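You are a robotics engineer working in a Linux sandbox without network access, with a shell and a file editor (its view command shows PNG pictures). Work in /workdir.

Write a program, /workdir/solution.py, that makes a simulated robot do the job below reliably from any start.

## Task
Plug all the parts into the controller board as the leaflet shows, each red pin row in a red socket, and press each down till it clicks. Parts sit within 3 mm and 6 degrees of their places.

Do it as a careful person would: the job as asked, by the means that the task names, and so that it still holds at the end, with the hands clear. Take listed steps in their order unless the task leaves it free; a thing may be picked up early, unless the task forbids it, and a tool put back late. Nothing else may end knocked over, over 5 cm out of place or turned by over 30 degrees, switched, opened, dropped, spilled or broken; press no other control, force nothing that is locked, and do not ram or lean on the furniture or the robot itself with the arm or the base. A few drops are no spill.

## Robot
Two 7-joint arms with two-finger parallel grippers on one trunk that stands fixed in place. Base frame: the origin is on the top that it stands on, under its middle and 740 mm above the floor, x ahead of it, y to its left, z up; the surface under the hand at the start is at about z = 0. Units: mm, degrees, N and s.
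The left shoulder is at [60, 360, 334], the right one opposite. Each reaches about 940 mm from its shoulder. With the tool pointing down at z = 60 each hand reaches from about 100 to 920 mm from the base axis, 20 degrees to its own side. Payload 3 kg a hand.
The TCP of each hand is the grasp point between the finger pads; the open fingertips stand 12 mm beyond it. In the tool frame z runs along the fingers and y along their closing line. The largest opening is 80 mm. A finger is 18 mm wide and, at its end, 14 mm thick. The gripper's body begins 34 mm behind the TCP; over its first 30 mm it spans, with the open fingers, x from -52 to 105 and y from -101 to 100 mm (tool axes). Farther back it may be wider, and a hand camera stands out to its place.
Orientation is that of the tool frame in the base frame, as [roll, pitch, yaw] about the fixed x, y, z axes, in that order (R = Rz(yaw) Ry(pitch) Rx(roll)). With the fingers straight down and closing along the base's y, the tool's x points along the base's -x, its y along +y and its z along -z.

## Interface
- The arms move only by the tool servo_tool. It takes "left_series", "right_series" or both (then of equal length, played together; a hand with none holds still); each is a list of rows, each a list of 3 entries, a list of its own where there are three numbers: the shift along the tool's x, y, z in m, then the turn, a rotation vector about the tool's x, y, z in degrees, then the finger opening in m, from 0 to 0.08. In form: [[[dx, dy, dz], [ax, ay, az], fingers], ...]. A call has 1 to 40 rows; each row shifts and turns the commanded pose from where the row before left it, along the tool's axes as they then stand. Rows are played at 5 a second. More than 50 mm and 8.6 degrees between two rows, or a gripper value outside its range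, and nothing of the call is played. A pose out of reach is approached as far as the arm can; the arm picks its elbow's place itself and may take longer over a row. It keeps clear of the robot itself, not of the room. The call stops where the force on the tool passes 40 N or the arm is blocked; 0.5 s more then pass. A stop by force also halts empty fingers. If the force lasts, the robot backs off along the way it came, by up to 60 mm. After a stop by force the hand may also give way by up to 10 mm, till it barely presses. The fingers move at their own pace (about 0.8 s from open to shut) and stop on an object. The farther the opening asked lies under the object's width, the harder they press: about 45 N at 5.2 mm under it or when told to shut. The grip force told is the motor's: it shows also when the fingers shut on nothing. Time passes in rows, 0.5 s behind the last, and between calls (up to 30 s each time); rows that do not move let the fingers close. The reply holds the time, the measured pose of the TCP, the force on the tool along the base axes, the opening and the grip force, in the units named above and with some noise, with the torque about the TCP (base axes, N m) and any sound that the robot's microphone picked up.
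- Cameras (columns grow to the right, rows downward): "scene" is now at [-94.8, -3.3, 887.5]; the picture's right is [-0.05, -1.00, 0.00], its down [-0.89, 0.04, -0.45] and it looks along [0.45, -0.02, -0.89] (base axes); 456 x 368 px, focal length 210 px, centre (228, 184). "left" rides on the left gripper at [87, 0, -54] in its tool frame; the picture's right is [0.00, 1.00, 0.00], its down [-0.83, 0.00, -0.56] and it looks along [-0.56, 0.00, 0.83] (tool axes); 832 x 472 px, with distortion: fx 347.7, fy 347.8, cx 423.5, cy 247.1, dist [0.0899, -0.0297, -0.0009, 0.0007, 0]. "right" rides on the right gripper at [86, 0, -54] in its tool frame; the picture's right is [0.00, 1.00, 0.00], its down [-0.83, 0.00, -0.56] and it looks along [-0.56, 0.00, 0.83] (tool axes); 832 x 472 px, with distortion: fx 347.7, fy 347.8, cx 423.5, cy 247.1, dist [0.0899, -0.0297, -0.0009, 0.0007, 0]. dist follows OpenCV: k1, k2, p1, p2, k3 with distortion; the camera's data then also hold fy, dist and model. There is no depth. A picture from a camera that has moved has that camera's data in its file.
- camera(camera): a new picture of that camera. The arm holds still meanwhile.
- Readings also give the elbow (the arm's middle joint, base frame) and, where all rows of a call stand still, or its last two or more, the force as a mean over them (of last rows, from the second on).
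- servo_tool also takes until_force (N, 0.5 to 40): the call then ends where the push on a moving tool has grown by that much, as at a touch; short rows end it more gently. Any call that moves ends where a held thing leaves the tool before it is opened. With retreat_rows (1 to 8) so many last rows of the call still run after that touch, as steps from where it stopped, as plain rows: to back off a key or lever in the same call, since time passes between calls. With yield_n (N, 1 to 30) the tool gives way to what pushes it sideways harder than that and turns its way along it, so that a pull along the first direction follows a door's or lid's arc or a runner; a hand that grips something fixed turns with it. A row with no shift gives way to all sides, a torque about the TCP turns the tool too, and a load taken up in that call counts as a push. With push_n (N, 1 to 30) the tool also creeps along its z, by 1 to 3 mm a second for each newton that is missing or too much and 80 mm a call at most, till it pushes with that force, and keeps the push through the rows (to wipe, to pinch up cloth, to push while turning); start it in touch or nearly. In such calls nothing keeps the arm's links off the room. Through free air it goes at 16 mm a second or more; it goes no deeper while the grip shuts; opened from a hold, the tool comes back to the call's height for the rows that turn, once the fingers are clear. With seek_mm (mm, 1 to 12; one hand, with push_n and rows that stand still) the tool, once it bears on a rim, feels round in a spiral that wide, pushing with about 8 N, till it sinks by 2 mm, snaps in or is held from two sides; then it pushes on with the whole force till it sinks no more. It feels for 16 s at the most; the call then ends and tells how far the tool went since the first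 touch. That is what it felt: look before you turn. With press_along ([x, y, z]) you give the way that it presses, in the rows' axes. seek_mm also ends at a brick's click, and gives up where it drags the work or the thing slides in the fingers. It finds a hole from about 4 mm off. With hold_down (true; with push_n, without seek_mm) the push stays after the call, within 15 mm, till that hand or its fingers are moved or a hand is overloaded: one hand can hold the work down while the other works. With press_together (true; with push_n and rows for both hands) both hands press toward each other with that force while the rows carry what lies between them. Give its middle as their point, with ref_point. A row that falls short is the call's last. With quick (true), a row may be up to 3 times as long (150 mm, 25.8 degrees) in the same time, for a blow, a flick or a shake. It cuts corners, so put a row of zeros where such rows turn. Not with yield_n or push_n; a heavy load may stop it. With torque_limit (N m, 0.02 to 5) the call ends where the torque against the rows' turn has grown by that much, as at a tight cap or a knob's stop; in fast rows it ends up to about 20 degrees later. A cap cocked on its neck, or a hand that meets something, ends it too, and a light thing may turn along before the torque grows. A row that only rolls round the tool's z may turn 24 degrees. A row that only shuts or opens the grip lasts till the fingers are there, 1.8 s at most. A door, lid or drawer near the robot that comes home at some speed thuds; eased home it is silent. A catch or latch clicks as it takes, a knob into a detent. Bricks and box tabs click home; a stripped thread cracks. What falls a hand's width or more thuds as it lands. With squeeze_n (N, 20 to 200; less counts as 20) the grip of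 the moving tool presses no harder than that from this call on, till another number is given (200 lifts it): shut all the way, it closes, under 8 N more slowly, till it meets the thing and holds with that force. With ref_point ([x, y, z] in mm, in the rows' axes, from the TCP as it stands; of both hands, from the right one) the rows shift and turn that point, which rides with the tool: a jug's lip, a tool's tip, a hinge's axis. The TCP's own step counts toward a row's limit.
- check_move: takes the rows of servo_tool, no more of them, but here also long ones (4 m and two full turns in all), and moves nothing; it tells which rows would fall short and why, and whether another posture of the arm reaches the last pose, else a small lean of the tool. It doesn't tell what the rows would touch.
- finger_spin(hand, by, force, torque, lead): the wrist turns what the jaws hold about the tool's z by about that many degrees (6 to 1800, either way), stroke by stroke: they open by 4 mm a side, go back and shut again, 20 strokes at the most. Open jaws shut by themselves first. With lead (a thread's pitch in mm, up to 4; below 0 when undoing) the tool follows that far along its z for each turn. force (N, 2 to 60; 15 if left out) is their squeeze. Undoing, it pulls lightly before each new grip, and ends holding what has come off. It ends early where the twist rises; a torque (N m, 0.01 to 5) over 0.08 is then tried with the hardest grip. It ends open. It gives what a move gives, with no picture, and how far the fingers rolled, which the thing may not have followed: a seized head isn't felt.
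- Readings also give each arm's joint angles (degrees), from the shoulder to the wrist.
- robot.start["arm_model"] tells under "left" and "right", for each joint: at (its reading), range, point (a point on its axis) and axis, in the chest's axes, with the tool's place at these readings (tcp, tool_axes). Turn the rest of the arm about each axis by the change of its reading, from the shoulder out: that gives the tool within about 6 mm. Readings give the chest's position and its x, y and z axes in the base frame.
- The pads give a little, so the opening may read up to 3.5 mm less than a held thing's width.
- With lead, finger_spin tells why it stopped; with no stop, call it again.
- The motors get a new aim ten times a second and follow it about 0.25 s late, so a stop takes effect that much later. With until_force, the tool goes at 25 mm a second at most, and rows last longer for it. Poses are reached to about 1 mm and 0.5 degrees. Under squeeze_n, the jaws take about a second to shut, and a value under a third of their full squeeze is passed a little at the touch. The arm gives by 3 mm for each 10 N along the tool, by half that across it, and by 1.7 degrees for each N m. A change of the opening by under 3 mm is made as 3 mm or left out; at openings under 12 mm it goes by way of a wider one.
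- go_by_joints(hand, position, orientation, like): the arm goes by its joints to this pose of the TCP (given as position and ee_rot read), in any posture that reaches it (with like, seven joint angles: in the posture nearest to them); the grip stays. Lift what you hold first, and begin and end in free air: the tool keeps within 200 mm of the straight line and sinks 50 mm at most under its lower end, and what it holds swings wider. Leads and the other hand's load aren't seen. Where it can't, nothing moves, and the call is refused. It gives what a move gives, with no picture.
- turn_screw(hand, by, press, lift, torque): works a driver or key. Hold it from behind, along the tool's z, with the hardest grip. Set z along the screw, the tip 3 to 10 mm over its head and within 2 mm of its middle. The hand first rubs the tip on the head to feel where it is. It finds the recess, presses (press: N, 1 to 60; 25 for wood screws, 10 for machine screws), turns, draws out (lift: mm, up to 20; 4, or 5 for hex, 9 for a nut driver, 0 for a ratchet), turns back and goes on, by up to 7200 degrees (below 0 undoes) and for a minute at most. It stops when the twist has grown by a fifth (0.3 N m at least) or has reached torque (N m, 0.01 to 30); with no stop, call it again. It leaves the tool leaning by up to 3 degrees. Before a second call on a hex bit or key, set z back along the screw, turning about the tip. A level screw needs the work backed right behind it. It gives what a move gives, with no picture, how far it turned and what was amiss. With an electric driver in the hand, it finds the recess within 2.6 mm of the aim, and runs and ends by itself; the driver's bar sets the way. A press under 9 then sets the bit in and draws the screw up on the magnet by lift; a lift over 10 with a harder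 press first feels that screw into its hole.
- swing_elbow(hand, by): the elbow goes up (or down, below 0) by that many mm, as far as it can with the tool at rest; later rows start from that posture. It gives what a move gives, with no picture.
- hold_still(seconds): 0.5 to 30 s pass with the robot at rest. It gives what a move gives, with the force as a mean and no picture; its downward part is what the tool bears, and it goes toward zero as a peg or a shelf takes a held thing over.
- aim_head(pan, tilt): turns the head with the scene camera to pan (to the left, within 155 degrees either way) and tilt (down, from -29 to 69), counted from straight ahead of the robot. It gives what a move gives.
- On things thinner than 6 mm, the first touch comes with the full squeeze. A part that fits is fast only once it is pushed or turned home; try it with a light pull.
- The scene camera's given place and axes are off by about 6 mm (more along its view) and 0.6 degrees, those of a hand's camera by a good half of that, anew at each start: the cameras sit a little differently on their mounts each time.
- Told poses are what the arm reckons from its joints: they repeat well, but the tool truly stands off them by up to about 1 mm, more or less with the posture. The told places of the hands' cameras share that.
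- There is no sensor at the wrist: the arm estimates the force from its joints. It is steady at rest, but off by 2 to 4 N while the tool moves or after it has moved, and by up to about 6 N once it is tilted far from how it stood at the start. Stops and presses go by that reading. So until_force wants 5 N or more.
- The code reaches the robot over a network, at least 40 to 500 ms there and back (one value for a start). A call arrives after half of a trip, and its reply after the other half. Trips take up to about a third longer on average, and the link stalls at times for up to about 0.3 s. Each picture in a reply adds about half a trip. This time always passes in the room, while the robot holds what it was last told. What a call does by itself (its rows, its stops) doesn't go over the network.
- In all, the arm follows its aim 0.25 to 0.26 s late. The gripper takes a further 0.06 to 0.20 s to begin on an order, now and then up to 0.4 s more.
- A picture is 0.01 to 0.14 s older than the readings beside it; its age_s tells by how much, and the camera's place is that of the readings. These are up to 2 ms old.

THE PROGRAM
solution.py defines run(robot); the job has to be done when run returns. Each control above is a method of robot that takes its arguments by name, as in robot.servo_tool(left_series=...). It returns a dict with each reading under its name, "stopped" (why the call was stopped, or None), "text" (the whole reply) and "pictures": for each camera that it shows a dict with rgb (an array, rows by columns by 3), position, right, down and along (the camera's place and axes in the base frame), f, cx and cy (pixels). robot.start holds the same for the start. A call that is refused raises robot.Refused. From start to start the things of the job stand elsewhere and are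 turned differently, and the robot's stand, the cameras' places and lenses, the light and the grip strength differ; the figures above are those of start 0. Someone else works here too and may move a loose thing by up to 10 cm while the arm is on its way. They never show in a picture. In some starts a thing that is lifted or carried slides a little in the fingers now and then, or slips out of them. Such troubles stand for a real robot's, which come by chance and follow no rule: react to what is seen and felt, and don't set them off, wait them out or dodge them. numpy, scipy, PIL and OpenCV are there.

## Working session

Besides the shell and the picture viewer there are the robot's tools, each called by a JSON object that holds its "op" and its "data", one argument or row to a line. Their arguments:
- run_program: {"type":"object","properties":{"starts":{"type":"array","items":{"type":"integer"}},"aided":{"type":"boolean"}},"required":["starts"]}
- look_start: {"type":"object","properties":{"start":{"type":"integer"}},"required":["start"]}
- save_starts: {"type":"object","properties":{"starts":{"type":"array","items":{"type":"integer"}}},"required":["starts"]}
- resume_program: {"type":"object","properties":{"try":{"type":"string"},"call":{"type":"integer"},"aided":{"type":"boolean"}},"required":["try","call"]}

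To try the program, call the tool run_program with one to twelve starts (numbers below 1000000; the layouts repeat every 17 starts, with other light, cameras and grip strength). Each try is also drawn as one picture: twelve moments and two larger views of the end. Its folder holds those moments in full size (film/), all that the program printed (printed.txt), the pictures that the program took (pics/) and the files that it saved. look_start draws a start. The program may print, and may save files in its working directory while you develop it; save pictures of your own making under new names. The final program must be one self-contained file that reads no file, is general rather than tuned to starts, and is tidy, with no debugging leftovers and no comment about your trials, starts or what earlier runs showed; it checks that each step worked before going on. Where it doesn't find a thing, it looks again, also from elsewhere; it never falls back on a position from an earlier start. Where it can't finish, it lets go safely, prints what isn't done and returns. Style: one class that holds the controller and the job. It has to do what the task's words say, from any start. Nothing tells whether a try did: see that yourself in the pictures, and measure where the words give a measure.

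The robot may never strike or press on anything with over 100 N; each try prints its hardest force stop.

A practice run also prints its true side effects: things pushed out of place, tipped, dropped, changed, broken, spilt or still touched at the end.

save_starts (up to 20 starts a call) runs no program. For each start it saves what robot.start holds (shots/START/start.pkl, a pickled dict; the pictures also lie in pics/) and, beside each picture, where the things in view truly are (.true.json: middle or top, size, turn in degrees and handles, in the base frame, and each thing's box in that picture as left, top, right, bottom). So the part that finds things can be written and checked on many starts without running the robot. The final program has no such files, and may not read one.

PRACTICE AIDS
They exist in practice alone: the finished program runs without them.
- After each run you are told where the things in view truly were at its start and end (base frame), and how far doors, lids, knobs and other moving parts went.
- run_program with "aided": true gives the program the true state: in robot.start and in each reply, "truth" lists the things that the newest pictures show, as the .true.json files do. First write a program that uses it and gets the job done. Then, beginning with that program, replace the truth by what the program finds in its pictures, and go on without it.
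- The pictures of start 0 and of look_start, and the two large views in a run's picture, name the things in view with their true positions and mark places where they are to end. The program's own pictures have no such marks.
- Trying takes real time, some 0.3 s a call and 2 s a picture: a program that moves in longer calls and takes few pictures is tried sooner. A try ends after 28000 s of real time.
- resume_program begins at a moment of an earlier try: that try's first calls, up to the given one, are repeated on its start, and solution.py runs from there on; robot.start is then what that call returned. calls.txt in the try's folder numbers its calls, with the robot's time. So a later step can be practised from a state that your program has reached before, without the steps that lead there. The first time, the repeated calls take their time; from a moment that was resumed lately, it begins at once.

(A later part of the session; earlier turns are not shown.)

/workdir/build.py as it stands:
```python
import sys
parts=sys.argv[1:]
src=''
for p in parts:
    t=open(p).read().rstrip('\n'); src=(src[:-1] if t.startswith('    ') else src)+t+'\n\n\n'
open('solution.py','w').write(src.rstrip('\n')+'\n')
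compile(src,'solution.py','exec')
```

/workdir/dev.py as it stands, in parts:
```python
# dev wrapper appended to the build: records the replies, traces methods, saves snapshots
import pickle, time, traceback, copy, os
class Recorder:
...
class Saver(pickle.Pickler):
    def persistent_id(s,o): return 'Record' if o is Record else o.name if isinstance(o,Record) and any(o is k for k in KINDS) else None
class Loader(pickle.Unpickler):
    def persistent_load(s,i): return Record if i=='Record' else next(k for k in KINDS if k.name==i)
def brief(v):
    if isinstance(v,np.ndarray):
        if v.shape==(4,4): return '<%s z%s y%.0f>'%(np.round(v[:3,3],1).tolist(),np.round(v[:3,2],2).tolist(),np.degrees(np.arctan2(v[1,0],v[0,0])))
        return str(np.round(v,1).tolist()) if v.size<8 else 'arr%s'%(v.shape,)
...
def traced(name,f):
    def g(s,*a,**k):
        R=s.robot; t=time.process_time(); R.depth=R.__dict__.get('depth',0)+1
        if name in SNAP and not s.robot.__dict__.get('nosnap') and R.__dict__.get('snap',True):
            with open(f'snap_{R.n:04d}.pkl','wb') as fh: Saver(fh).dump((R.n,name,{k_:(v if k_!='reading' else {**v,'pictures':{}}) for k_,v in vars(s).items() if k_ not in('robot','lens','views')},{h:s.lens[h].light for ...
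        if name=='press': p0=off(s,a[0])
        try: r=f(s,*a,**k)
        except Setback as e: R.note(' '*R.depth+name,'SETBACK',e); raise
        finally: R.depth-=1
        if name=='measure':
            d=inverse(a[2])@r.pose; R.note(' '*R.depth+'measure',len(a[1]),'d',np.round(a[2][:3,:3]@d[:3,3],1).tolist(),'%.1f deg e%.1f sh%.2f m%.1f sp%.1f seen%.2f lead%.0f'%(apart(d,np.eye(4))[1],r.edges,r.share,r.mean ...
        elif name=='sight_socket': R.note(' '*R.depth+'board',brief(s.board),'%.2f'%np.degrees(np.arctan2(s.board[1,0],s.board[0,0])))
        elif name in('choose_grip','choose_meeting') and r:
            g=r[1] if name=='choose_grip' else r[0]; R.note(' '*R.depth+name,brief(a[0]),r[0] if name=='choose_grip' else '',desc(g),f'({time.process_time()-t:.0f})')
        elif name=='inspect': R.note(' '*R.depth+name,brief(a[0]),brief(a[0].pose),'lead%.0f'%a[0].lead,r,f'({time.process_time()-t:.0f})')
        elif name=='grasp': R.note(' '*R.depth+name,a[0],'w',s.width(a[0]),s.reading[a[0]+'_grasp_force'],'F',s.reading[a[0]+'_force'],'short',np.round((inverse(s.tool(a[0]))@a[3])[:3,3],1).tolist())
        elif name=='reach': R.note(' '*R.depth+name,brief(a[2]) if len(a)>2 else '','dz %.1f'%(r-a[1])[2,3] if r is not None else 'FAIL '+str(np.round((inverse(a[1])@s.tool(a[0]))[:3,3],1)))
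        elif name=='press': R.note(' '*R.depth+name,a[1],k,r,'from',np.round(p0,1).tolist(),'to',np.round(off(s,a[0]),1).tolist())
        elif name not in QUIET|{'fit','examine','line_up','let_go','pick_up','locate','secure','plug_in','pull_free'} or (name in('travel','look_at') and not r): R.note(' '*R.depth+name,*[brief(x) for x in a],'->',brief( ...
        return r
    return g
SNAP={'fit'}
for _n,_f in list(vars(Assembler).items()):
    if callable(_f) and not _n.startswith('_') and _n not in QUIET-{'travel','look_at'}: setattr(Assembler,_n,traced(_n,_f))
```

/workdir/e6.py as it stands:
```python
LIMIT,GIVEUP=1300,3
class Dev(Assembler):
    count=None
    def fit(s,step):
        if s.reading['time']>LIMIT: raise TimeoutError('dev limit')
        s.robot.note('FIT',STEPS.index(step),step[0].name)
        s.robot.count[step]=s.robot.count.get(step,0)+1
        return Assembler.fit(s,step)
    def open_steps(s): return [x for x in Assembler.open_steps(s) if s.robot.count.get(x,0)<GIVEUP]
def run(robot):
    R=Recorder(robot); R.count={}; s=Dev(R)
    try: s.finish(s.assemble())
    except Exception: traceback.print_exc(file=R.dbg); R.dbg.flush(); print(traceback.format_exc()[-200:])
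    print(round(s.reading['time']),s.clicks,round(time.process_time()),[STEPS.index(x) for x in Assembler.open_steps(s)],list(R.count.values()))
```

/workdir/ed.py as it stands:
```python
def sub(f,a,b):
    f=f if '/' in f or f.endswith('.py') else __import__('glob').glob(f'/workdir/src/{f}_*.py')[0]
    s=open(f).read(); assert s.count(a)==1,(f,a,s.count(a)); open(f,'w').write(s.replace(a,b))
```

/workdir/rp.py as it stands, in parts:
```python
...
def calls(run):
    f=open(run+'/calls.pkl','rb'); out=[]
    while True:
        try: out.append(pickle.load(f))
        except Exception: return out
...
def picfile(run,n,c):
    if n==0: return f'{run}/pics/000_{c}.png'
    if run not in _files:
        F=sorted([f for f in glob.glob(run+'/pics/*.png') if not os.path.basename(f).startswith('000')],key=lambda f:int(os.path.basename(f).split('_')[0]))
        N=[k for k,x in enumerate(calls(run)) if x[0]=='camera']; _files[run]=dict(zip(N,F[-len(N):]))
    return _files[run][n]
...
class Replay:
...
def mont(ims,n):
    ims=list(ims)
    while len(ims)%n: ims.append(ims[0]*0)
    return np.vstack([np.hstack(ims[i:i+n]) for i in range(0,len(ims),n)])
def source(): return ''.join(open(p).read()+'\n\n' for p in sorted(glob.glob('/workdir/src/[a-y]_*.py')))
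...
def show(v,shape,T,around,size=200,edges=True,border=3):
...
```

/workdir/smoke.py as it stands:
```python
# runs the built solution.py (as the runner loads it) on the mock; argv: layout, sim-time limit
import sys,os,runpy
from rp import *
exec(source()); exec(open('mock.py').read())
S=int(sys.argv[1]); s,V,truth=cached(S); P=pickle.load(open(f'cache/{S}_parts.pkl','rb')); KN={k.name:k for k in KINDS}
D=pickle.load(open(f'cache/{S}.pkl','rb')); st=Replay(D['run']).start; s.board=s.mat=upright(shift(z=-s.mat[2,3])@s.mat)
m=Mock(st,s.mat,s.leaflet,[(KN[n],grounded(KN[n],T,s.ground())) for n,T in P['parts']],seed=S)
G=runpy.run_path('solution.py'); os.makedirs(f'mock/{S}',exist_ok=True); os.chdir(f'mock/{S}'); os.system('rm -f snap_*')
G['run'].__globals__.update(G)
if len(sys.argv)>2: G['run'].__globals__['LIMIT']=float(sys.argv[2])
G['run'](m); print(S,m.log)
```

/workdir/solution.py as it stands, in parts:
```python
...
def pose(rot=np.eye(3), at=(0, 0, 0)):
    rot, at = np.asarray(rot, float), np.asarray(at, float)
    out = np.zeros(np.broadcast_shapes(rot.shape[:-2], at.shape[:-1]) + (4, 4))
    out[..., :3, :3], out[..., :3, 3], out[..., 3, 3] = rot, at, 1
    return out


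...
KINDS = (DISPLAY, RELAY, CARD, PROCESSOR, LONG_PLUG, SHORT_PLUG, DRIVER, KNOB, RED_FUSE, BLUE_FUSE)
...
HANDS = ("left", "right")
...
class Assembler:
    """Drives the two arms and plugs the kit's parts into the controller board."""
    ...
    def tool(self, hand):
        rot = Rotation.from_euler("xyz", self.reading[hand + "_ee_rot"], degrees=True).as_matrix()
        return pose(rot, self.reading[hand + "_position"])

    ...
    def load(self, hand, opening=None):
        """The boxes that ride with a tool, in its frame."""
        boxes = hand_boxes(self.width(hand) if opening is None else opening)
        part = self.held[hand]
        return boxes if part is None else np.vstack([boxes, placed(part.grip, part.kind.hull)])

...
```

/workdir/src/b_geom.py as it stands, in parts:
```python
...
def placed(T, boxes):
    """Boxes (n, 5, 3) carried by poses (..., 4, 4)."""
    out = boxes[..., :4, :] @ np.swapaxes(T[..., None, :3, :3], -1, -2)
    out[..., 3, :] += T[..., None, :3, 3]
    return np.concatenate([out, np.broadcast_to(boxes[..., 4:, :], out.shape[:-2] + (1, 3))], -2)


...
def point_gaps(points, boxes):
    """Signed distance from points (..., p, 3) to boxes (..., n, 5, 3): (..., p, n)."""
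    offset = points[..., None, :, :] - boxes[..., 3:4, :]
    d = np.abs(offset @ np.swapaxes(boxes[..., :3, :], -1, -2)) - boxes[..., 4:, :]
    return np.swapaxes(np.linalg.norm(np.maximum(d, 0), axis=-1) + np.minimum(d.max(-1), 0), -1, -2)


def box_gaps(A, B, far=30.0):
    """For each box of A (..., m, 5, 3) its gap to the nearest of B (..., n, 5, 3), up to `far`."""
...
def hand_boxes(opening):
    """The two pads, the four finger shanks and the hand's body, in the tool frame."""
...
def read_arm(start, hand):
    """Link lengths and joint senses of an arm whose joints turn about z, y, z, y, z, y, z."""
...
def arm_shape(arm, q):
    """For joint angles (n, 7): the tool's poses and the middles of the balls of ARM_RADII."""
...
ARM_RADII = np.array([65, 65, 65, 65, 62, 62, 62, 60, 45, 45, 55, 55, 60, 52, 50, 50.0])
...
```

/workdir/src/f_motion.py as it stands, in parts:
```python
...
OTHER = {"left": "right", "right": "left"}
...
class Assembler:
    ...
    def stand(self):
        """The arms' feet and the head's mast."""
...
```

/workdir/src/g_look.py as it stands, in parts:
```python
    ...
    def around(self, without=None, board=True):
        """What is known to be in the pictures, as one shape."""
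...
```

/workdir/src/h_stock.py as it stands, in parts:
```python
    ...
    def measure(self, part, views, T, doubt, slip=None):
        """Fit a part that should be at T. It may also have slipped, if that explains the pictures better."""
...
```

```bash
cd /workdir && export OMP_NUM_THREADS=1 OPENBLAS_NUM_THREADS=1
cat > /tmp/e.py <<'EOF'
from ed import sub
sub('dev.py',"""            with open(f'snap_{R.n:04d}.pkl','wb') as fh: Saver(fh).dump((R.n,name,{k_:(v if k_!='reading' else {**v,'pictures':{}}) for k_,v in vars(s).items() if k_ not in('robot','lens','views')},{h:s.lens[h].light for h in HANDS},a,k))
""","""            fh=io.BytesIO(); sv=Saver(fh); sv.lens=s.lens; sv.dump(({k_:(v if k_!='reading' else {**v,'pictures':{}}) for k_,v in vars(s).items() if k_ not in('robot','lens','views')},{h:s.lens[h].light for h in HANDS},a,k))
            with open('snaps.pkl','ab') as out: pickle.dump((R.n,name,list(R.stack),fh.getvalue()),out)
        R.stack.append(name)
""")
sub('dev.py',"        finally: R.depth-=1\n","        finally: R.depth-=1; R.stack.pop()\n")
sub('dev.py',"s.t=0\n","s.t=0; s.stack=[]\n")
sub('dev.py',"import pickle, time,","import io, pickle, time,")
sub('dev.py',"""    def persistent_id(s,o): return 'Record' if o is Record else o.name if isinstance(o,Record) and any(o is k for k in KINDS) else None
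class Loader(pickle.Unpickler):
    def persistent_load(s,i): return Record if i=='Record' else next(k for k in KINDS if k.name==i)
""","""    def persistent_id(s,o):
        if o is Record: return 'Record'
        if isinstance(o,Record):
            if any(o is k for k in KINDS): return o.name
            if 'image' in vars(o): return ('view',o.n,o.hand,o.pose.tolist(),o.tool.tolist(),o.robot.boxes.tolist())
""")
sub('dev.py',"SNAP={'fit'}\n","""SNAP={'fit','measure','sight_socket','choose_grip','choose_meeting','inspect','plug_in','examine','sits','take_stock','travel','put_down'}
_look=Assembler.look
def _numbered(s,h):
    v=_look(s,h); v.n=s.robot.n; return v
Assembler.look=_numbered
""")
EOF
PYTHONPATH=. python3 /tmp/e.py
cat >> rp.py <<'EOF'
import io,functools
@functools.lru_cache(64)
def _img(run,n,h): return cv2.imread(picfile(run,n,h))[...,::-1].astype(np.float32)/255
_R={}
def snaps(run,name=None,under=None):
    f=open((run if os.path.exists(run+'/snaps.pkl') else '/workdir/re/'+os.path.basename(run))+'/snaps.pkl','rb'); out=[]
    while True:
        try: x=pickle.load(f)
        except Exception: return out
        if (name is None or x[1]==name) and (under is None or under in x[2]): out.append((run,)+x)
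def restore(snap):
    "assembler, args, kwargs at a snapshot"
    g=sys.modules['__main__'].__dict__; run,n,name,stack,data=snap
    if run not in _R: R=Replay(run); _R[run]=(R,g['Assembler'](R))
    R,s0=_R[run]; s=object.__new__(g['Assembler']); vars(s).update(vars(s0)); R.n=n
    class L(pickle.Unpickler):
        def persistent_load(_,i):
            if i=='Record': return g['Record']
            if isinstance(i,str): return next(k for k in g['KINDS'] if k.name==i)
            return g['Record'](n=i[1],hand=i[2],pose=np.array(i[3]),tool=np.array(i[4]),robot=g['shaped'](np.array(i[5])),lens=s.lens[i[2]],image=_img(R.run,i[1],i[2]))
    state,light,a,k=L(io.BytesIO(data)).load(); vars(s).update(state)
    for h in light: s.lens[h].light=light[h]
    return s,a,k
EOF
cat > redo.py <<'EOF'
# replays a run with the built solution.py, writing snaps into re/<run>
import sys,os,runpy
from rp import *
G=runpy.run_path('solution.py'); G['run'].__globals__.update(G)
for run in sys.argv[1:]:
    R=Replay('/workdir/'+run); d='/workdir/re/'+os.path.basename(run); os.makedirs(d,exist_ok=True); os.chdir(d); os.system('rm -f snaps.pkl'); G['run'](R)
EOF
python3 build.py src/[a-y]_*.py dev.py e6.py; cp solution.py /tmp/sol14.py
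(python3 redo.py runs/014_start3{5,6,7} > /tmp/r1.log 2>&1 &) ; (python3 redo.py runs/014_start{38,39,40} > /tmp/r2.log 2>&1 &) ; sleep 5; ls runs/014_start35/pics | head -30; grep -h REFUSED runs/014_*/dbg.txt | wc -l; grep -h "travel" runs/014_*/dbg.txt
```

```text
000_left.json
000_left.png
000_right.json
000_right.png
000_scene.json
000_scene.png
004_left.json
004_left.png
007_right.json
007_right.png
011_left.json
011_left.png
014_left.json
014_left.png
016_left.json
016_left.png
019_left.json
019_left.png
021_left.json
021_left.png
025_right.json
025_right.png
028_right.json
028_right.png
030_right.json
030_right.png
033_right.json
033_right.png
035_right.json
035_right.png
82
  98  189.7    travel left [-55.7, 16.8, 11.1, 163.2, -136.7, -18.3, 10.0] -> False (0.1)
 198  341.7    travel left [-64.2, 25.1, 12.0, 159.0, -139.0, -23.3, 5.0] -> False (0.1)
 338  554.1    travel left [-58.1, 17.8, 12.7, 162.8, -137.4, -18.3, 10.0] -> False (0.1)
 400  648.5    travel left [-12.2, 60.9, 55.9, 121.7, -69.4, -5.8, 30.0] -> False (0.2)
 403  648.5    travel left [50.9, 58.5, 33.3, 74.4, -34.0, 56.9, 90.0] -> False (0.1)
  55  114.9    travel left [46.2, 14.5, -47.5, 157.5, -139.2, -16.4, -40.0] -> False (0.1)
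 366  587.7    travel left [-33.4, 11.8, 64.5, 162.2, 139.5, -16.5, -65.0] -> False (0.1)
 234  391.3    travel right [-5.3, 16.0, 53.4, 154.5, 140.2, -20.2, -95.0] -> False (0.3)
 272  467.4    travel right [0.8, 16.1, 47.2, 154.3, 140.4, -18.7, -50.0] -> False (0.1)
 530  877.4    travel left [3.0, 15.5, -48.8, 156.3, -138.4, -17.6, -40.0] -> False (0.1)
 566  933.2    travel left [12.2, 14.4, -57.2, 155.9, -142.4, -20.1, 55.0] -> False (0.2)
 681 1122.7    travel left [-69.9, 14.4, 46.2, 155.4, 144.1, -17.8, -80.0] -> False (0.5)
 697 1171.9    travel right [37.3, 72.6, 61.9, 72.8, -63.4, 68.3, 100.0] -> False (0.2)
 701 1174.5      travel left [-55.6, -68.6, 92.5, 167.0, 60.3, 77.9, -75.0] -> False (0.1)
 721 1212.6    travel right [47.5, 59.3, 39.9, 76.4, -41.0, 56.2, 95.0] -> False (0.3)
 734 1238.8    travel right [48.1, 60.3, 40.2, 74.5, -41.9, 58.5, 95.0] -> False (0.2)
 157  325.8    travel left [51.4, 58.8, 32.2, 75.0, -33.5, 55.6, 0.0] -> False (0.1)
 326  640.8    travel left [51.4, 58.8, 32.2, 75.0, -33.5, 55.6, 0.0] -> False (0.2)
 354  703.3    travel left [44.4, 10.7, -0.8, 145.6, 9.2, 27.8, 35.0] -> False (0.1)
 467  902.6    travel right [43.6, 10.5, -54.9, 163.6, -140.0, -13.4, -95.0] -> False (0.1)
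  83  155.7    travel right [40.9, 30.1, 14.1, 112.4, 75.8, 31.7, 90.0] -> False (0.1)
 227  370.6    travel right [-31.2, 17.5, 66.3, 152.0, 141.2, -26.0, -20.0] -> False (0.3)
 437  723.7    travel left [-43.4, 11.4, 47.8, 160.9, 143.0, -14.1, 40.0] -> False (0.1)
 503  829.9    travel right [19.2, 8.8, -47.1, 165.7, -142.0, -10.5, -110.0] -> False (0.1)
 532  881.0    travel right [21.3, 8.8, -49.1, 165.7, -142.0, -10.8, 25.0] -> False (0.1)
 564  934.6    travel right [-44.9, 8.6, 45.5, 165.2, 144.7, -10.7, -10.0] -> False (0.2)
 652 1080.8    travel right [47.7, 59.5, 38.6, 78.3, -40.3, 56.1, 95.0] -> False (0.4)
 695 1162.7    travel left [23.7, 12.0, -44.8, 161.4, -139.7, -13.1, 30.0] -> False (0.3)
```

```bash
cd /workdir && export OMP_NUM_THREADS=1 OPENBLAS_NUM_THREADS=1 && cat > t21.py <<'EOF'
from rp import *
exec(source())
np.set_printoptions(suppress=True,linewidth=200)
ok=[];bad=[]
for run in sorted(glob.glob('runs/014_*')):
    C=calls(run); last=C[0][2]; arms={h:read_arm(C[0][2],h) for h in HANDS}
    for n,(nm,k,r) in enumerate(C):
        if nm=='go_by_joints':
            h=k['hand']; q0=np.array(last[h+'_joint angles']); q1=np.array(k['like'])
            if isinstance(r,str): bad.append((run[-2:],n,h,q0,q1,np.array(k['position']),r))
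            else: ok.append((run[-2:],n,h,q0,q1,np.array(r[h+'_joint angles']),r['time']-last['time']))
        if isinstance(r,dict) and 'left_position' in r: last=r
print(len(ok),len(bad),set(b[-1] for b in bad)); print(arms['left'].range.T)
seen=[]
for b in bad:
    if any(np.abs(b[4]-x).max()<1 for x in seen): continue
    seen.append(b[4]); print(b[0],b[1],b[2][0],b[3].round().astype(int),b[4].round().astype(int),b[5].round().astype(int))
Q=np.array([o[4] for o in ok]); print(Q.min(0).round(),Q.max(0).round())
print('ok with q6<5');
for o in ok:
    if o[4][5]<2: print(o[0],o[1],o[2][0],o[4].round().astype(int),np.abs(o[5]-o[4]).max().round())
d=np.array([np.abs(o[5]-o[4]).max() for o in ok]); print('dev',np.percentile(d,[50,90,97,99,100]))
EOF
python3 t21.py
```

```text
1106 82 {'it found no way there; nothing moved'}
[[-164.  -99. -164.    6. -164.  -33. -209.]
 [ 164.   99.  164.  174.  164.  179.  119.]]
35 94 l [ 10 -11 -15 171   4  46  10] [ -56   17   11  163 -137  -18   10] [246 381  67]
35 194 l [  8  -9   0 169  -5  47   5] [ -64   25   12  159 -139  -23    5] [245 388  62]
35 334 l [ -2 -10   1 170   6  46   5] [ -58   18   13  163 -137  -18   10] [246 381  65]
35 398 l [ 14  38  31 100 -94   2  58] [-12  61  56 122 -69  -6  30] [ 411 -165  149]
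35 401 l [ 14  38  31 100 -94   2  58] [ 51  58  33  74 -34  57  90] [ 264 -353   82]
36 757 r [ 55  20  14 122  -8  39  75] [ 62  45  12  93 -12  43  80] [264 297  65]
37 51 l [  3   8   9 157 -21  18 -53] [  46   14  -48  158 -139  -16  -40] [292 316  68]
37 362 l [  2  -5  31 167  10  18  23] [-33  12  65 162 139 -17 -65] [262 294  79]
38 230 r [  50   26   12  111  -13   42 -110] [ -5  16  53 155 140 -20 -95] [ 262 -207   79]
38 268 r [ -23   14   43  144   68   54 -105] [  1  16  47 154 140 -19 -50] [ 262 -207   72]
38 526 l [ 38   0  -2 165   2  15  35] [   3   15  -49  156 -138  -18  -40] [262 497  70]
38 562 l [  -9   -4  -16  150 -143   11   28] [  12   14  -57  156 -142  -20   55] [262 497  84]
38 677 l [   8    8   28  163   73    7 -128] [ -40    5   48  138  105  -17 -120] [558 431 233]
38 680 l [-36  -9  30 148  94   2 -84] [-70  14  46 155 144 -18 -80] [262 497  74]
38 696 r [ 14  15  29 111 -31  70  67] [ 37  73  62  73 -63  68 100] [248 361  91]
38 698 l [ -13  -42    1  150    1   72 -145] [-56 -69  93 167  60  78 -75] [274 349 110]
38 718 r [ 29  34  48 110 -33  48  94] [ 47  59  40  76 -41  56  95] [246 360  91]
38 732 r [ 28  36  50 108 -37  51  96] [ 48  60  40  74 -42  58  95] [247 361  91]
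39 153 l [ 30  24   6 125  10  43  31] [ 51  59  32  75 -34  56   0] [ 263 -351   71]
39 350 l [-61  14  64 157 140 -20 -95] [ 44  11  -1 146   9  28  35] [379  52  99]
39 464 r [  3   4  18 159  -1  18 -68] [  44   10  -55  164 -140  -13  -95] [ 263 -351   70]
40 80 r [ 65  60  12  62 -16  69 -20] [ 41  30  14 112  76  32  90] [412 202 145]
40 223 r [ 54  10   2 140  -6  34  62] [-31  17  66 152 141 -26 -20] [ 303 -249  101]
40 433 l [-19  15  17 142  53  75 -25] [-43  11  48 161 143 -14  40] [272 389  69]
40 499 r [-22   6  19 163 -30  11 -84] [  19    9  -47  166 -142  -10 -110] [ 243 -403   65]
40 528 r [-17   5  14 164 -31  11 -82] [  21    9  -49  166 -142  -11   25] [ 243 -403   66]
40 560 r [ 22  -8 -23 163  -2  26  73] [-45   9  45 165 145 -11 -10] [ 243 -403   66]
40 649 r [ 30  14  13 118 -32   8  73] [ 48  60  39  78 -40  56  95] [242 345  70]
40 691 l [ 21   5  11 146   2  34  17] [  24   12  -45  161 -140  -13   30] [272 389  64]
[ -73.  -75.  -41.   41. -142.  -26. -197.] [ 73.  72.  92. 171. 158. 101. 109.]
ok with q6<5
35 178 l [ 50  27   0 121 -68   0  30] 4.0
35 408 l [ -14   25   47  115 -133   -6   91] 2.0
36 751 r [ 64  23 -12 129 -40  -1  80] 2.0
37 189 r [ 47  12  14 135  50   1  15] 1.0
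38 80 l [-26  54  58 139 -52 -10 -45] 1.0
38 86 l [-35  54  70 141 -50  -2 -43] 0.0
38 283 l [-25  14  11 157  10   0 -25] 2.0
38 540 l [  10   12  -32  155 -141  -22   30] 4.0
38 558 l [ -37   24   33  149 -134  -22   40] 4.0
38 679 l [-37  -9  30 148  94   2 -84] 0.0
38 688 l [  16    2   22  167  143  -25 -145] 2.0
38 690 l [  24    3   12  165  146  -26 -145] 7.0
39 337 l [-50  14  53 157 140 -19 -95] 5.0
39 355 l [-54  14  57 158 140 -19 -95] 1.0
40 36 l [ 51  19 -16 152  10  -5  15] 1.0
40 282 r [   2   48   52  125  -57    0 -190] 2.0
40 609 r [ 38 -10  -7 146  27  -3  59] 0.0
dev [ 1.04183188  4.74472094  8.11108162 12.64171546 28.93859788]
```

```bash
cd /workdir && export OMP_NUM_THREADS=1 OPENBLAS_NUM_THREADS=1 && cat > t21.py <<'EOF'
from rp import *
exec(source())
np.set_printoptions(suppress=True,linewidth=200)
rows=[]
for run in sorted(glob.glob('runs/014_*')):
    C=calls(run); last=C[0][2]; s=Assembler(Replay(run))
    for n,(nm,k,r) in enumerate(C):
        if nm=='go_by_joints':
            h=k['hand']; q0=np.array(last[h+'_joint angles']); q1=np.array(k['like']); qo=np.array(last[OTHER[h]+'_joint angles'])
            f=[]
            for q in (q1[None],q0+np.linspace(0,1,25)[:,None]*(q1-q0)):
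                T,B=arm_shape(s.arms[h],q); To,Bo=arm_shape(s.arms[OTHER[h]],qo[None]); H=placed(T,hand_boxes(80)); Ho=placed(To,hand_boxes(80))
                own=(point_gaps(B[:,:4],H).min(-1)-ARM_RADII[:4]).min(); fore=(point_gaps(B[:,6:8],H).min(-1)-ARM_RADII[6:8]).min()
                st=box_gaps(H,s.stand(),200).min(); stw=(point_gaps(B[:,8:],s.stand()).min(-1)-ARM_RADII[8:]).min()
                ot=min((point_gaps(Bo,H).min(-1)-ARM_RADII).min(),(np.linalg.norm(B[:,:,None]-Bo[:,None],axis=-1)-ARM_RADII-ARM_RADII[:,None]).min(),(point_gaps(B,Ho).min(-1)-ARM_RADII).min(),box_gaps(H,Ho,200).min())
                f+=[own,fore,st,stw,ot]
            at=T[:,:3,3]; dev=np.linalg.norm(at-at[0]-np.linspace(0,1,25)[:,None]*(at[-1]-at[0]),axis=1).max()
            rows.append((run[-2:],n,h[0],isinstance(r,str),q1,np.array(f+[dev]),T[-1]))
        if isinstance(r,dict) and 'left_position' in r: last=r
seen=[]
for x in rows:
    if x[3] and not any(np.abs(x[4]-y).max()<1 for y in seen): seen.append(x[4]); print(*x[:3],x[4].round().astype(int),x[5].round().astype(int),x[6][:3,2].round(1))
F=np.array([x[5] for x in rows if not x[3]]); print(np.percentile(F,[0,.3,1,3,10,99],axis=0).round())
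for x in rows:
    if not x[3] and (x[4][5]<-10 or x[5][4]<70 and x[6][2,3]<110): print('ok',*x[:3],x[4].round().astype(int),x[5].round().astype(int),x[6][:3,2].round(1),x[6][:3,3].round())
EOF
python3 t21.py
```

```text
35 94 l [ -56   17   11  163 -137  -18   10] [101 175  11  65 200 101 175  11  33 200 121] [ 0.  -0.3 -0.9]
35 194 l [ -64   25   12  159 -139  -23    5] [113 169   9  66 200 113 169   9  46 200 123] [ 0.1 -0.5 -0.9]
35 334 l [ -58   18   13  163 -137  -18   10] [102 175  10  66 200 102 175  10  34 200 119] [ 0.  -0.4 -0.9]
35 398 l [-12  61  56 122 -69  -6  30] [403 185 200 230 200 403 185 200 230 170  46] [-0.1 -0.8 -0.6]
35 401 l [ 51  58  33  74 -34  57  90] [459 161  29  16   8 459 161  29  16   8  78] [-0. -0. -1.]
36 757 r [ 62  45  12  93 -12  43  80] [464 200  30  33  13 399 200  30  33  13   9] [-0.  0. -1.]
37 51 l [  46   14  -48  158 -139  -16  -40] [157 180  91  98 200 157 180  91  85 200  61] [ 0.  0. -1.]
37 362 l [-33  12  65 162 139 -17 -65] [ 72 181  24  79 200  72 181  24  49 200  74] [ 0. -0. -1.]
38 230 r [ -5  16  53 155 140 -20 -95] [154 172  73 110 200 154 169  73 110  93 131] [ 0.  0. -1.]
38 268 r [  1  16  47 154 140 -19 -50] [125 174  54 110  87 125 161  54 110  23  77] [ 0.  0. -1.]
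38 526 l [   3   15  -49  156 -138  -18  -40] [160 178  80 102 200 158 178  80  72 200 123] [ 0.  0. -1.]
38 562 l [  12   14  -57  156 -142  -20   55] [105 172  44 102 200 105 172  44 102 200  29] [ 0.  0. -1.]
38 677 l [ -40    5   48  138  105  -17 -120] [294 180 200 195 200 194 180 110  53 200  51] [ 0.6  0.2 -0.8]
38 680 l [-70  14  46 155 144 -18 -80] [113 179  45 102 200 113 179  45 102 200  56] [ 0.  0. -1.]
38 696 r [ 37  73  62  73 -63  68 100] [461 169  14  24  11 399 167  14  24  11  51] [-0.  0. -1.]
38 698 l [-56 -69  93 167  60  78 -75] [104 155  76  54 135  76 155  76  54  59 102] [-0.4  0.3 -0.9]
38 718 r [ 47  59  40  76 -41  56  95] [469 186  11  10  -2 412 186  11  10  -2  18] [ 0.  0. -1.]
38 732 r [ 48  60  40  74 -42  58  95] [468 183  11   5  -5 415 183  11   5  -5  17] [ 0.  0. -1.]
39 153 l [ 51  59  32  75 -34  56   0] [491 213  32  15  13 398 193  32  15  13  37] [-0. -0. -1.]
39 350 l [ 44  11  -1 146   9  28  35] [314 192 200 194 200 112 175  65 100 200 129] [-0.1 -0.  -1. ]
39 464 r [  44   10  -55  164 -140  -13  -95] [125 179  45  63 200 125 179  45  58 200  66] [ 0. -0. -1.]
40 80 r [ 41  30  14 112  76  32  90] [461 211 200 253 148 460 195  43  26  19  58] [-0.2  0.7 -0.7]
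40 223 r [-31  17  66 152 141 -26 -20] [ 99 165  74 132 200  99 165  74 128  95 124] [ 0.  0. -1.]
40 433 l [-43  11  48 161 143 -14  40] [116 178  71  75 100 116 178  71  75  32 127] [ 0. -0. -1.]
40 499 r [  19    9  -47  166 -142  -10 -110] [123 181  26  52 200 123 181  26  47 200  41] [ 0. -0. -1.]
40 528 r [  21    9  -49  166 -142  -11   25] [ 68 185  14  52 200  68 182  14  46 200  40] [ 0. -0. -1.]
40 560 r [-45   9  45 165 145 -11 -10] [102 182  26  52 200 102 182  26  47 200  84] [ 0.  0. -1.]
40 649 r [ 48  60  39  78 -40  56  95] [467 186   8  12   6 465 186   8  12   6  48] [-0.  0. -1.]
40 691 l [  24   12  -45  161 -140  -13   30] [114 179  38  75 200 114 179  38  75 200 117] [ 0.  0. -1.]
[[ 48. 121.  13.   5.  -1.  43. 121.  11.   5.  -3.   0.]
 [ 87. 135.  25.  15.   4.  59. 132.  14.  12.   1.   0.]
 [102. 141.  33.  33.  15.  91. 136.  27.  18.   8.   0.]
 [129. 146.  61.  62.  31. 112. 142.  47.  43.  18.   0.]
 [176. 160.  90.  92.  69. 155. 150.  77.  77.  40.   1.]
 [492. 221. 200. 332. 200. 455. 217. 200. 279. 200. 166.]]
ok 35 84 l [ 41  36  22 108 -20  40 -15] [472 217 116 155   4 359 217 116 155   4   9] [ 0. -0. -1.] [ 354. -199.   92.]
ok 35 184 l [ 42  36  21 108 -20  39 -15] [474 217 116 155   1 358 217 116 155   1  10] [ 0. -0. -1.] [ 354. -199.   87.]
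ok 35 268 r [ 65  72  15  41 -15  68  75] [464 169  89  31  22 369 169  88  31  21  59] [-0. -0. -1.] [323. 395.  80.]
ok 35 621 r [ 49  43  22  97 -20  43 -10] [485 210  70  85  65 285 202  70  85  65  83] [-0.  0. -1.] [305. 267.  83.]
ok 35 652 r [ 57  44  13  91 -13  46 -15] [489 207  84  73  57 411 201  84  73  57  10] [-0.  0. -1.] [323. 285.  89.]
ok 35 666 r [ 61  45   8  89 -11  49  75] [461 194  87  62  47 375 192  87  62  47  62] [ 0. -0. -1.] [323. 287.  90.]
ok 35 690 r [ 57  44  13  91 -13  46  75] [462 196  89  73  57 405 196  89  73  57  10] [-0.  0. -1.] [323. 285.  91.]
ok 35 704 r [ 54  45  16  90 -15  47  75] [462 195  90  77  61 373 181  90  77  56  61] [-0. -0. -1.] [324. 285.  89.]
ok 35 730 r [ 57  44  13  91 -13  46  75] [463 196  89  73  57 404 196  89  73  57   9] [-0.  0. -1.] [323. 285.  89.]
ok 36 105 l [ 23  -2   1 164 -17  33 -20] [205 216 126 108  53 186 180 126 108  45  48] [-0.1  0.2 -1. ] [342. 252.  92.]
ok 36 107 l [ 55  -2 -38 162   6  35  10] [178 209 138 129  42 178 209 124 108  25   0] [-0.3  0.  -1. ] [352. 267.  92.]
ok 36 110 l [ 30   3 -17 161  23  36  15] [212 207 149 119  58 186 207 138 119  42   1] [-0.3 -0.1 -0.9] [351. 275.  74.]
ok 36 147 r [ 71  44  -1  91   1  45 -20] [492 203  55  33  20 359 202  55  33  20  18] [ 0.  0. -1.] [294. 297.  80.]
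ok 36 199 r [  63   45    9   91   -9   45 -105] [451 166 100  44  31 375 159 100  44  31  65] [-0. -0. -1.] [294. 296.  77.]
ok 36 214 r [  56   46   17   90  -17   46 -100] [451 166  99  53  39 450 166  99  47  31   0] [-0.  0. -1.] [294. 297.  77.]
ok 36 341 r [ 56  46  17  90 -17  46 -10] [489 210  55  53  38 223 204  55  53  38 118] [-0.  0. -1.] [294. 297.  78.]
ok 36 368 r [ 53  50  17  83 -17  49  75] [468 193 120  93  60 279 193 120  93  60  41] [-0.  0. -1.] [354. 296.  79.]
ok 36 415 l [ 64  61   2  64 -36  52  95] [472 163 181 100  58 268 163 181 100  53  65] [ 0.5  0.1 -0.9] [ 442. -330.   71.]
ok 36 446 l [ 62  61   6  64 -40  53  95] [471 163 182 104  62 439 163 182 104  53  12] [ 0.5  0.1 -0.9] [ 444. -329.   71.]
ok 36 477 l [ 63  61   1  64 -30  51  90] [471 164 190 113  49 440 164 190 113  43  12] [ 0.4  0.1 -0.9] [ 451. -326.   74.]
ok 36 759 r [ 62  45  12  93 -12  43  80] [464 200  30  33  19 399 200  30  33  19   9] [-0.  0. -1.] [264. 297.  65.]
ok 37 208 r [ 58  47  12  88 -12  47  75] [466 196  88  67  54 323 196  88  67  54  24] [-0.  0. -1.] [322. 294.  80.]
ok 37 316 r [ 58  47  12  88 -12  47 -15] [492 207  77  66  55 375 207  77  66  48  63] [ 0. -0. -1.] [322. 294.  78.]
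ok 37 336 r [ 53  49  17  84 -17  49 -60] [457 167 127  93  58 266 167 127  93  58  37] [-0.  0. -1.] [352. 294.  81.]
ok 37 406 r [ 60  49   7  83  -6  50 -65] [457 165 126  85  50 386 158 126  85  42  64] [-0. -0. -1.] [351. 296.  78.]
ok 37 433 r [ 53  49  17  84 -17  49 -15] [494 207  99  93  54 266 185  99  93  54  39] [-0.  0. -1.] [352. 294.  79.]
ok 37 459 r [ 62  44  12  94 -12  43 -10] [489 210  33  34  18 258 194  33  34  18  39] [-0.  0. -1.] [262. 294.  70.]
ok 37 473 r [ 62  45  13  93 -12  43 -10] [490 210  33  33  17 368 210  33  33  17  67] [-0.  0. -1.] [262. 296.  70.]
ok 37 492 r [ 55  46  20  94 -21  44 -95] [448 168  77  44  27 275 168  77  44  27  29] [-0.  0. -1.] [262. 294.  70.]
ok 37 494 r [ 55  46  20  94 -21  44 -95] [448 168  77  44  27 420 168  77  44  27   4] [-0.  0. -1.] [262. 294.  70.]
ok 37 697 r [  62   44   12   94  -12   43 -100] [449 168  77  33  18 409 168  77  33  18   6] [-0.  0. -1.] [262. 294.  70.]
ok 38 32 l [ 29  17  -5 135   9  33  30] [365 196 200 251  39 279 196 200 158  33   9] [-0.1 -0.  -1. ] [507. 154. 100.]
ok 38 35 l [ 44  20 -19 145 -22   5  60] [317 185 200 188  41 317 185 200 188  40  15] [ 0.2  0.  -1. ] [502. 153.  71.]
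ok 38 117 l [ -8   6  -7 153 -15  21 -75] [263 218 200 161  33 186 194 165 161  32  34] [-0.   0.1 -1. ] [459. 467. 100.]
ok 38 119 l [  1   7 -15 151   0  29 -15] [268 213 200 188  20 263 213 200 162  20   2] [-0.1  0.  -1. ] [455. 465. 100.]
ok 38 122 l [-13  13   2 155  17   6 -30] [308 202 200 154   8 273 202 200 154   8   6] [ 0.1 -0.  -1. ] [464. 463.  66.]
ok 38 178 r [ 59  59  11  62 -11  60  70] [471 181 124  97  36 454 181 119  97  36  15] [-0. -0. -1.] [382. 343. 100.]
ok 38 248 r [ 58  57   2  67  -3  57 -30] [492 188 200 164  57 456 186 200 164  54  10] [ 0. -0. -1.] [450. 291.  82.]
ok 38 320 r [  59   59   11   61  -11   60 -110] [464 156 184  99   3 227 156 184  99   3 120] [ 0. -0. -1.] [386. 343.  97.]
ok 38 385 r [ 59  59  11  62 -11  60 -20] [493 199 129  97  13 392 194 129  97  13  29] [-0. -0. -1.] [382. 343. 101.]
ok 38 424 l [ 61  35   7 111   9  39  60] [428 173  74  95  69 345 173  74  95  69   7] [-0.2  0.  -1. ] [ 275. -206.   68.]
ok 38 441 l [ 64  33   7 115  -7  32  75] [424 174  63 104  70 424 172  63  92  62   2] [ 0. -0. -1.] [ 262. -207.   68.]
ok 38 540 l [  10   12  -32  155 -141  -22   30] [127 171  50 109 200 127 171  50  90 200 126] [-0.  -0.1 -1. ] [303. 379.  83.]
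ok 38 558 l [ -37   24   33  149 -134  -22   40] [134 171 106 149 200 113 169  50 108 200  30] [-0.  -0.5 -0.9] [342. 217.  95.]
ok 38 688 l [  16    2   22  167  143  -25 -145] [ 96 168  14  48 200  96 168  14  48 200  75] [ 0.   0.3 -1. ] [234. 346. 111.]
ok 38 690 l [  24    3   12  165  146  -26 -145] [ 91 166  13  53 200  91 166  13  47 200   0] [-0.   0.3 -1. ] [236. 345. 111.]
ok 39 219 r [  63   69   22   48  -22   66 -145] [491 177  72  12  19 393 177  70  12  19  50] [-0. -0. -1.] [294. 397.  80.]
ok 39 337 l [-50  14  53 157 140 -19 -95] [128 178  71 102 200 128 178  71  80 200 110] [-0.  0. -1.] [297. 399.  78.]
ok 39 355 l [-54  14  57 158 140 -19 -95] [122 178  68  98 200  48 154  64  98 200   5] [ 0. -0. -1.] [294. 397.  79.]
ok 39 410 l [ 26  19  12 130 -11  38 -20] [382 218 200 265  57 234 199 149 115  57  14] [-0.   0.1 -1. ] [465.  39. 107.]
ok 39 545 r [ 59  41  11  97 -10  43 -15] [486 207  67  69  50 356 207  67  69  50  61] [-0.  0. -1.] [304. 269.  83.]
ok 39 572 r [ 57  45  13  90 -13  47 -15] [489 207  83  72  56 412 201  83  72  56  10] [-0.  0. -1.] [324. 287.  90.]
ok 39 586 r [64 44  5 91 -5 46 70] [464 197  90  64  50 376 197  90  64  50  62] [-0.  0. -1.] [324. 286.  89.]
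ok 39 612 r [ 57  45  13  90 -13  46  75] [463 196  89  72  57 406 196  89  72  57  10] [-0.  0. -1.] [324. 287.  88.]
ok 39 626 r [ 57  45  13  90 -12  46 -15] [491 207  84  73  57 371 207  84  73  47  62] [ 0.  0. -1.] [325. 289.  89.]
ok 39 648 r [ 57  45  13  90 -13  47 -15] [489 207  83  72  56 416 201  83  72  56  10] [-0.  0. -1.] [324. 287.  89.]
ok 39 662 r [ 57  37  18 105 -18  40  -5] [478 212  15  68  32 342 210  15  68  32  62] [ 0.  0. -1.] [246. 261.  92.]
ok 40 52 l [ 57  38  12 102 -11  41  30] [471 194  81  84  60 468 194  81  83  55   1] [-0. -0. -1.] [ 303. -249.   89.]
ok 40 65 r [ 66  63  11  58 -15  70 -20] [474 195  45  17  20 450 195  42  17  16  14] [ 0.  -0.2 -1. ] [298. 344.  67.]
ok 40 85 r [ 57  56  23  77 -24  53  -5] [494 212  30  17  14 487 194  30  17  14   9] [-0. -0. -1.] [272. 345.  70.]
ok 40 99 r [ 67  57  -1  71   9  51 100] [477 191 117  82  38 443 191  95  82  36  10] [-0.1  0.1 -1. ] [352. 340.  67.]
ok 40 122 r [ 63  72  16  43 -17  66 -15] [488 203  79  41  22 468 203  79  41  18  64] [-0. -0. -1.] [332. 389.  67.]
ok 40 177 l [55 50 15 80 -6 68 25] [456 189  85  87  51 368 188  85  87  41  60] [-0.2  0.2 -1. ] [ 315. -259.   84.]
ok 40 232 l [-11  -4  25 166 -11  44 -20] [168 219 100 111  45 153 146  83 111  45  40] [-0.4  0.3 -0.9] [303. 322.  91.]
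ok 40 238 r [ 56  55  24  78 -25  53  -5] [492 212  28  18  15 344 212  28  18  15  22] [ 0. -0. -1.] [272. 339.  66.]
ok 40 250 r [ 57  56  23  77 -24  52  -5] [494 212  30  17  15 491 212  27  17  12   0] [-0. -0. -1.] [272. 345.  66.]
ok 40 305 l [ 57  37  12 103 -11  42  75] [437 169  69  84  60 298 169  69  84  60  19] [-0. -0. -1.] [ 303. -249.  100.]
ok 40 362 r [  56   35   13  106  -11   40 -105] [433 170 117  95  66 303 170 117  95  66  15] [ 0.  0. -1.] [302. 235.  99.]
ok 40 376 r [  60   50   15   88  -14   33 -190] [523 214  34  28  27 426 186  34  28  27  73] [ 0.   0.2 -1. ] [271. 345.  67.]
ok 40 399 r [  60   58   13   69  -13   54 -150] [498 189  93  58  54 436 165  93  58  54  19] [-0. -0. -1.] [332. 345.  67.]
ok 40 411 l [ 58  38  11 103 -11  41  75] [438 169  67  83  58 353 159  67  83  58  57] [ 0. -0. -1.] [ 302. -249.   89.]
ok 40 472 l [ 57  37  12 103 -11  42  75] [437 169  69  84  59 432 165  69  83  55   1] [-0. -0. -1.] [ 303. -249.   97.]
ok 40 477 r [ 15   7 -16 151   4  40 -55] [259 175 173 187   8 178 151 149 187   8  33] [-0.3  0.  -1. ] [ 428. -368.   93.]
ok 40 577 r [ 54  33  17 114 -14  36  80] [436 207  65 103  66 173 201  65 103  66 144] [-0.  0. -1.] [253. 217.  83.]
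ok 40 610 r [ 48  60  39  78 -40  56  50] [488 195  25  12   5 332 195  25  12   5 100] [-0.  0. -1.] [242. 345.  70.]
ok 40 624 r [ 47  60  39  79 -40  56  50] [488 196  26  14   8 389 186  26  14   8  64] [-0.  0. -1.] [243. 345.  70.]
ok 40 708 r [ 57  28  19 122 -19  30  90] [409 213  42  57  38 306 192  42  57  38  60] [ 0.  0. -1.] [196. 208.  91.]
ok 40 775 l [ 48  63  41  73 -43  60 -40] [477 201  26   5  -1 374 201  22   5  -1  37] [-0. -0. -1.] [ 243. -359.   77.]
```

```bash
cd /workdir && sleep 570; tail -n1 /tmp/r1.log /tmp/r2.log; ls -la re/*/snaps.pkl
```

```text
==> /tmp/r1.log <==

==> /tmp/r2.log <==
-rw-r--r-- 1 agent agent  9377234 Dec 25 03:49 re/014_start35/snaps.pkl
-rw-r--r-- 1 agent agent 10359145 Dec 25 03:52 re/014_start36/snaps.pkl
-rw-r--r-- 1 agent agent    59563 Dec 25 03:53 re/014_start37/snaps.pkl
-rw-r--r-- 1 agent agent 11411730 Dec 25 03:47 re/014_start38/snaps.pkl
-rw-r--r-- 1 agent agent  8848432 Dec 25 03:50 re/014_start39/snaps.pkl
-rw-r--r-- 1 agent agent  5919111 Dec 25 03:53 re/014_start40/snaps.pkl
```

```bash
cd /workdir && sleep 240; tail -n1 /tmp/r1.log /tmp/r2.log; ls -la re/*/snaps.pkl; pgrep -f redo.py
```

```text
==> /tmp/r1.log <==

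==> /tmp/r2.log <==
1321 1 684 [0, 1, 2, 3, 4, 5, 7, 8, 9, 10, 11, 12, 13] [3, 3, 3, 3, 3, 3, 1, 1]
-rw-r--r-- 1 agent agent  9377234 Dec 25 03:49 re/014_start35/snaps.pkl
-rw-r--r-- 1 agent agent 10359145 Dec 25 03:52 re/014_start36/snaps.pkl
-rw-r--r-- 1 agent agent  7606291 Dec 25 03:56 re/014_start37/snaps.pkl
-rw-r--r-- 1 agent agent 11411730 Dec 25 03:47 re/014_start38/snaps.pkl
-rw-r--r-- 1 agent agent  8848432 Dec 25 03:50 re/014_start39/snaps.pkl
-rw-r--r-- 1 agent agent  9972809 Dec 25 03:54 re/014_start40/snaps.pkl
6224
```

```bash
cd /workdir && export OMP_NUM_THREADS=1 OPENBLAS_NUM_THREADS=1 && cat > t22.py <<'EOF'
from rp import *
exec(source())
np.set_printoptions(suppress=True,linewidth=200)
S=[x for run in sorted(glob.glob('runs/014_*')) for x in snaps(run,'measure','examine')]
print(len(S)); rnd=np.random.default_rng(int(sys.argv[1])); ims=[]
for i in sorted(rnd.choice(len(S),24,replace=False)):
    s,a,k=restore(S[i]); f=s.measure(*a,**k); part=a[0]
    for v in a[1][-1:]:
        im=np.hstack([show(v,part.kind.shape,f.pose,s.around(part),190,e,6) for e in (False,True)])
        cv2.putText(im,f'{S[i][0][-2:]}:{S[i][1]} e{f.edges:.0f} s{f.share:.2f} m{f.mean:.1f} sp{f.spill:.1f} {S[i][3][-2][:4]}',(2,12),0,.45,(0,255,0),1); ims.append(im)
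cv2.imwrite('/tmp/a.png',mont(ims,4))
EOF
python3 t22.py 0
```

```text
229
```

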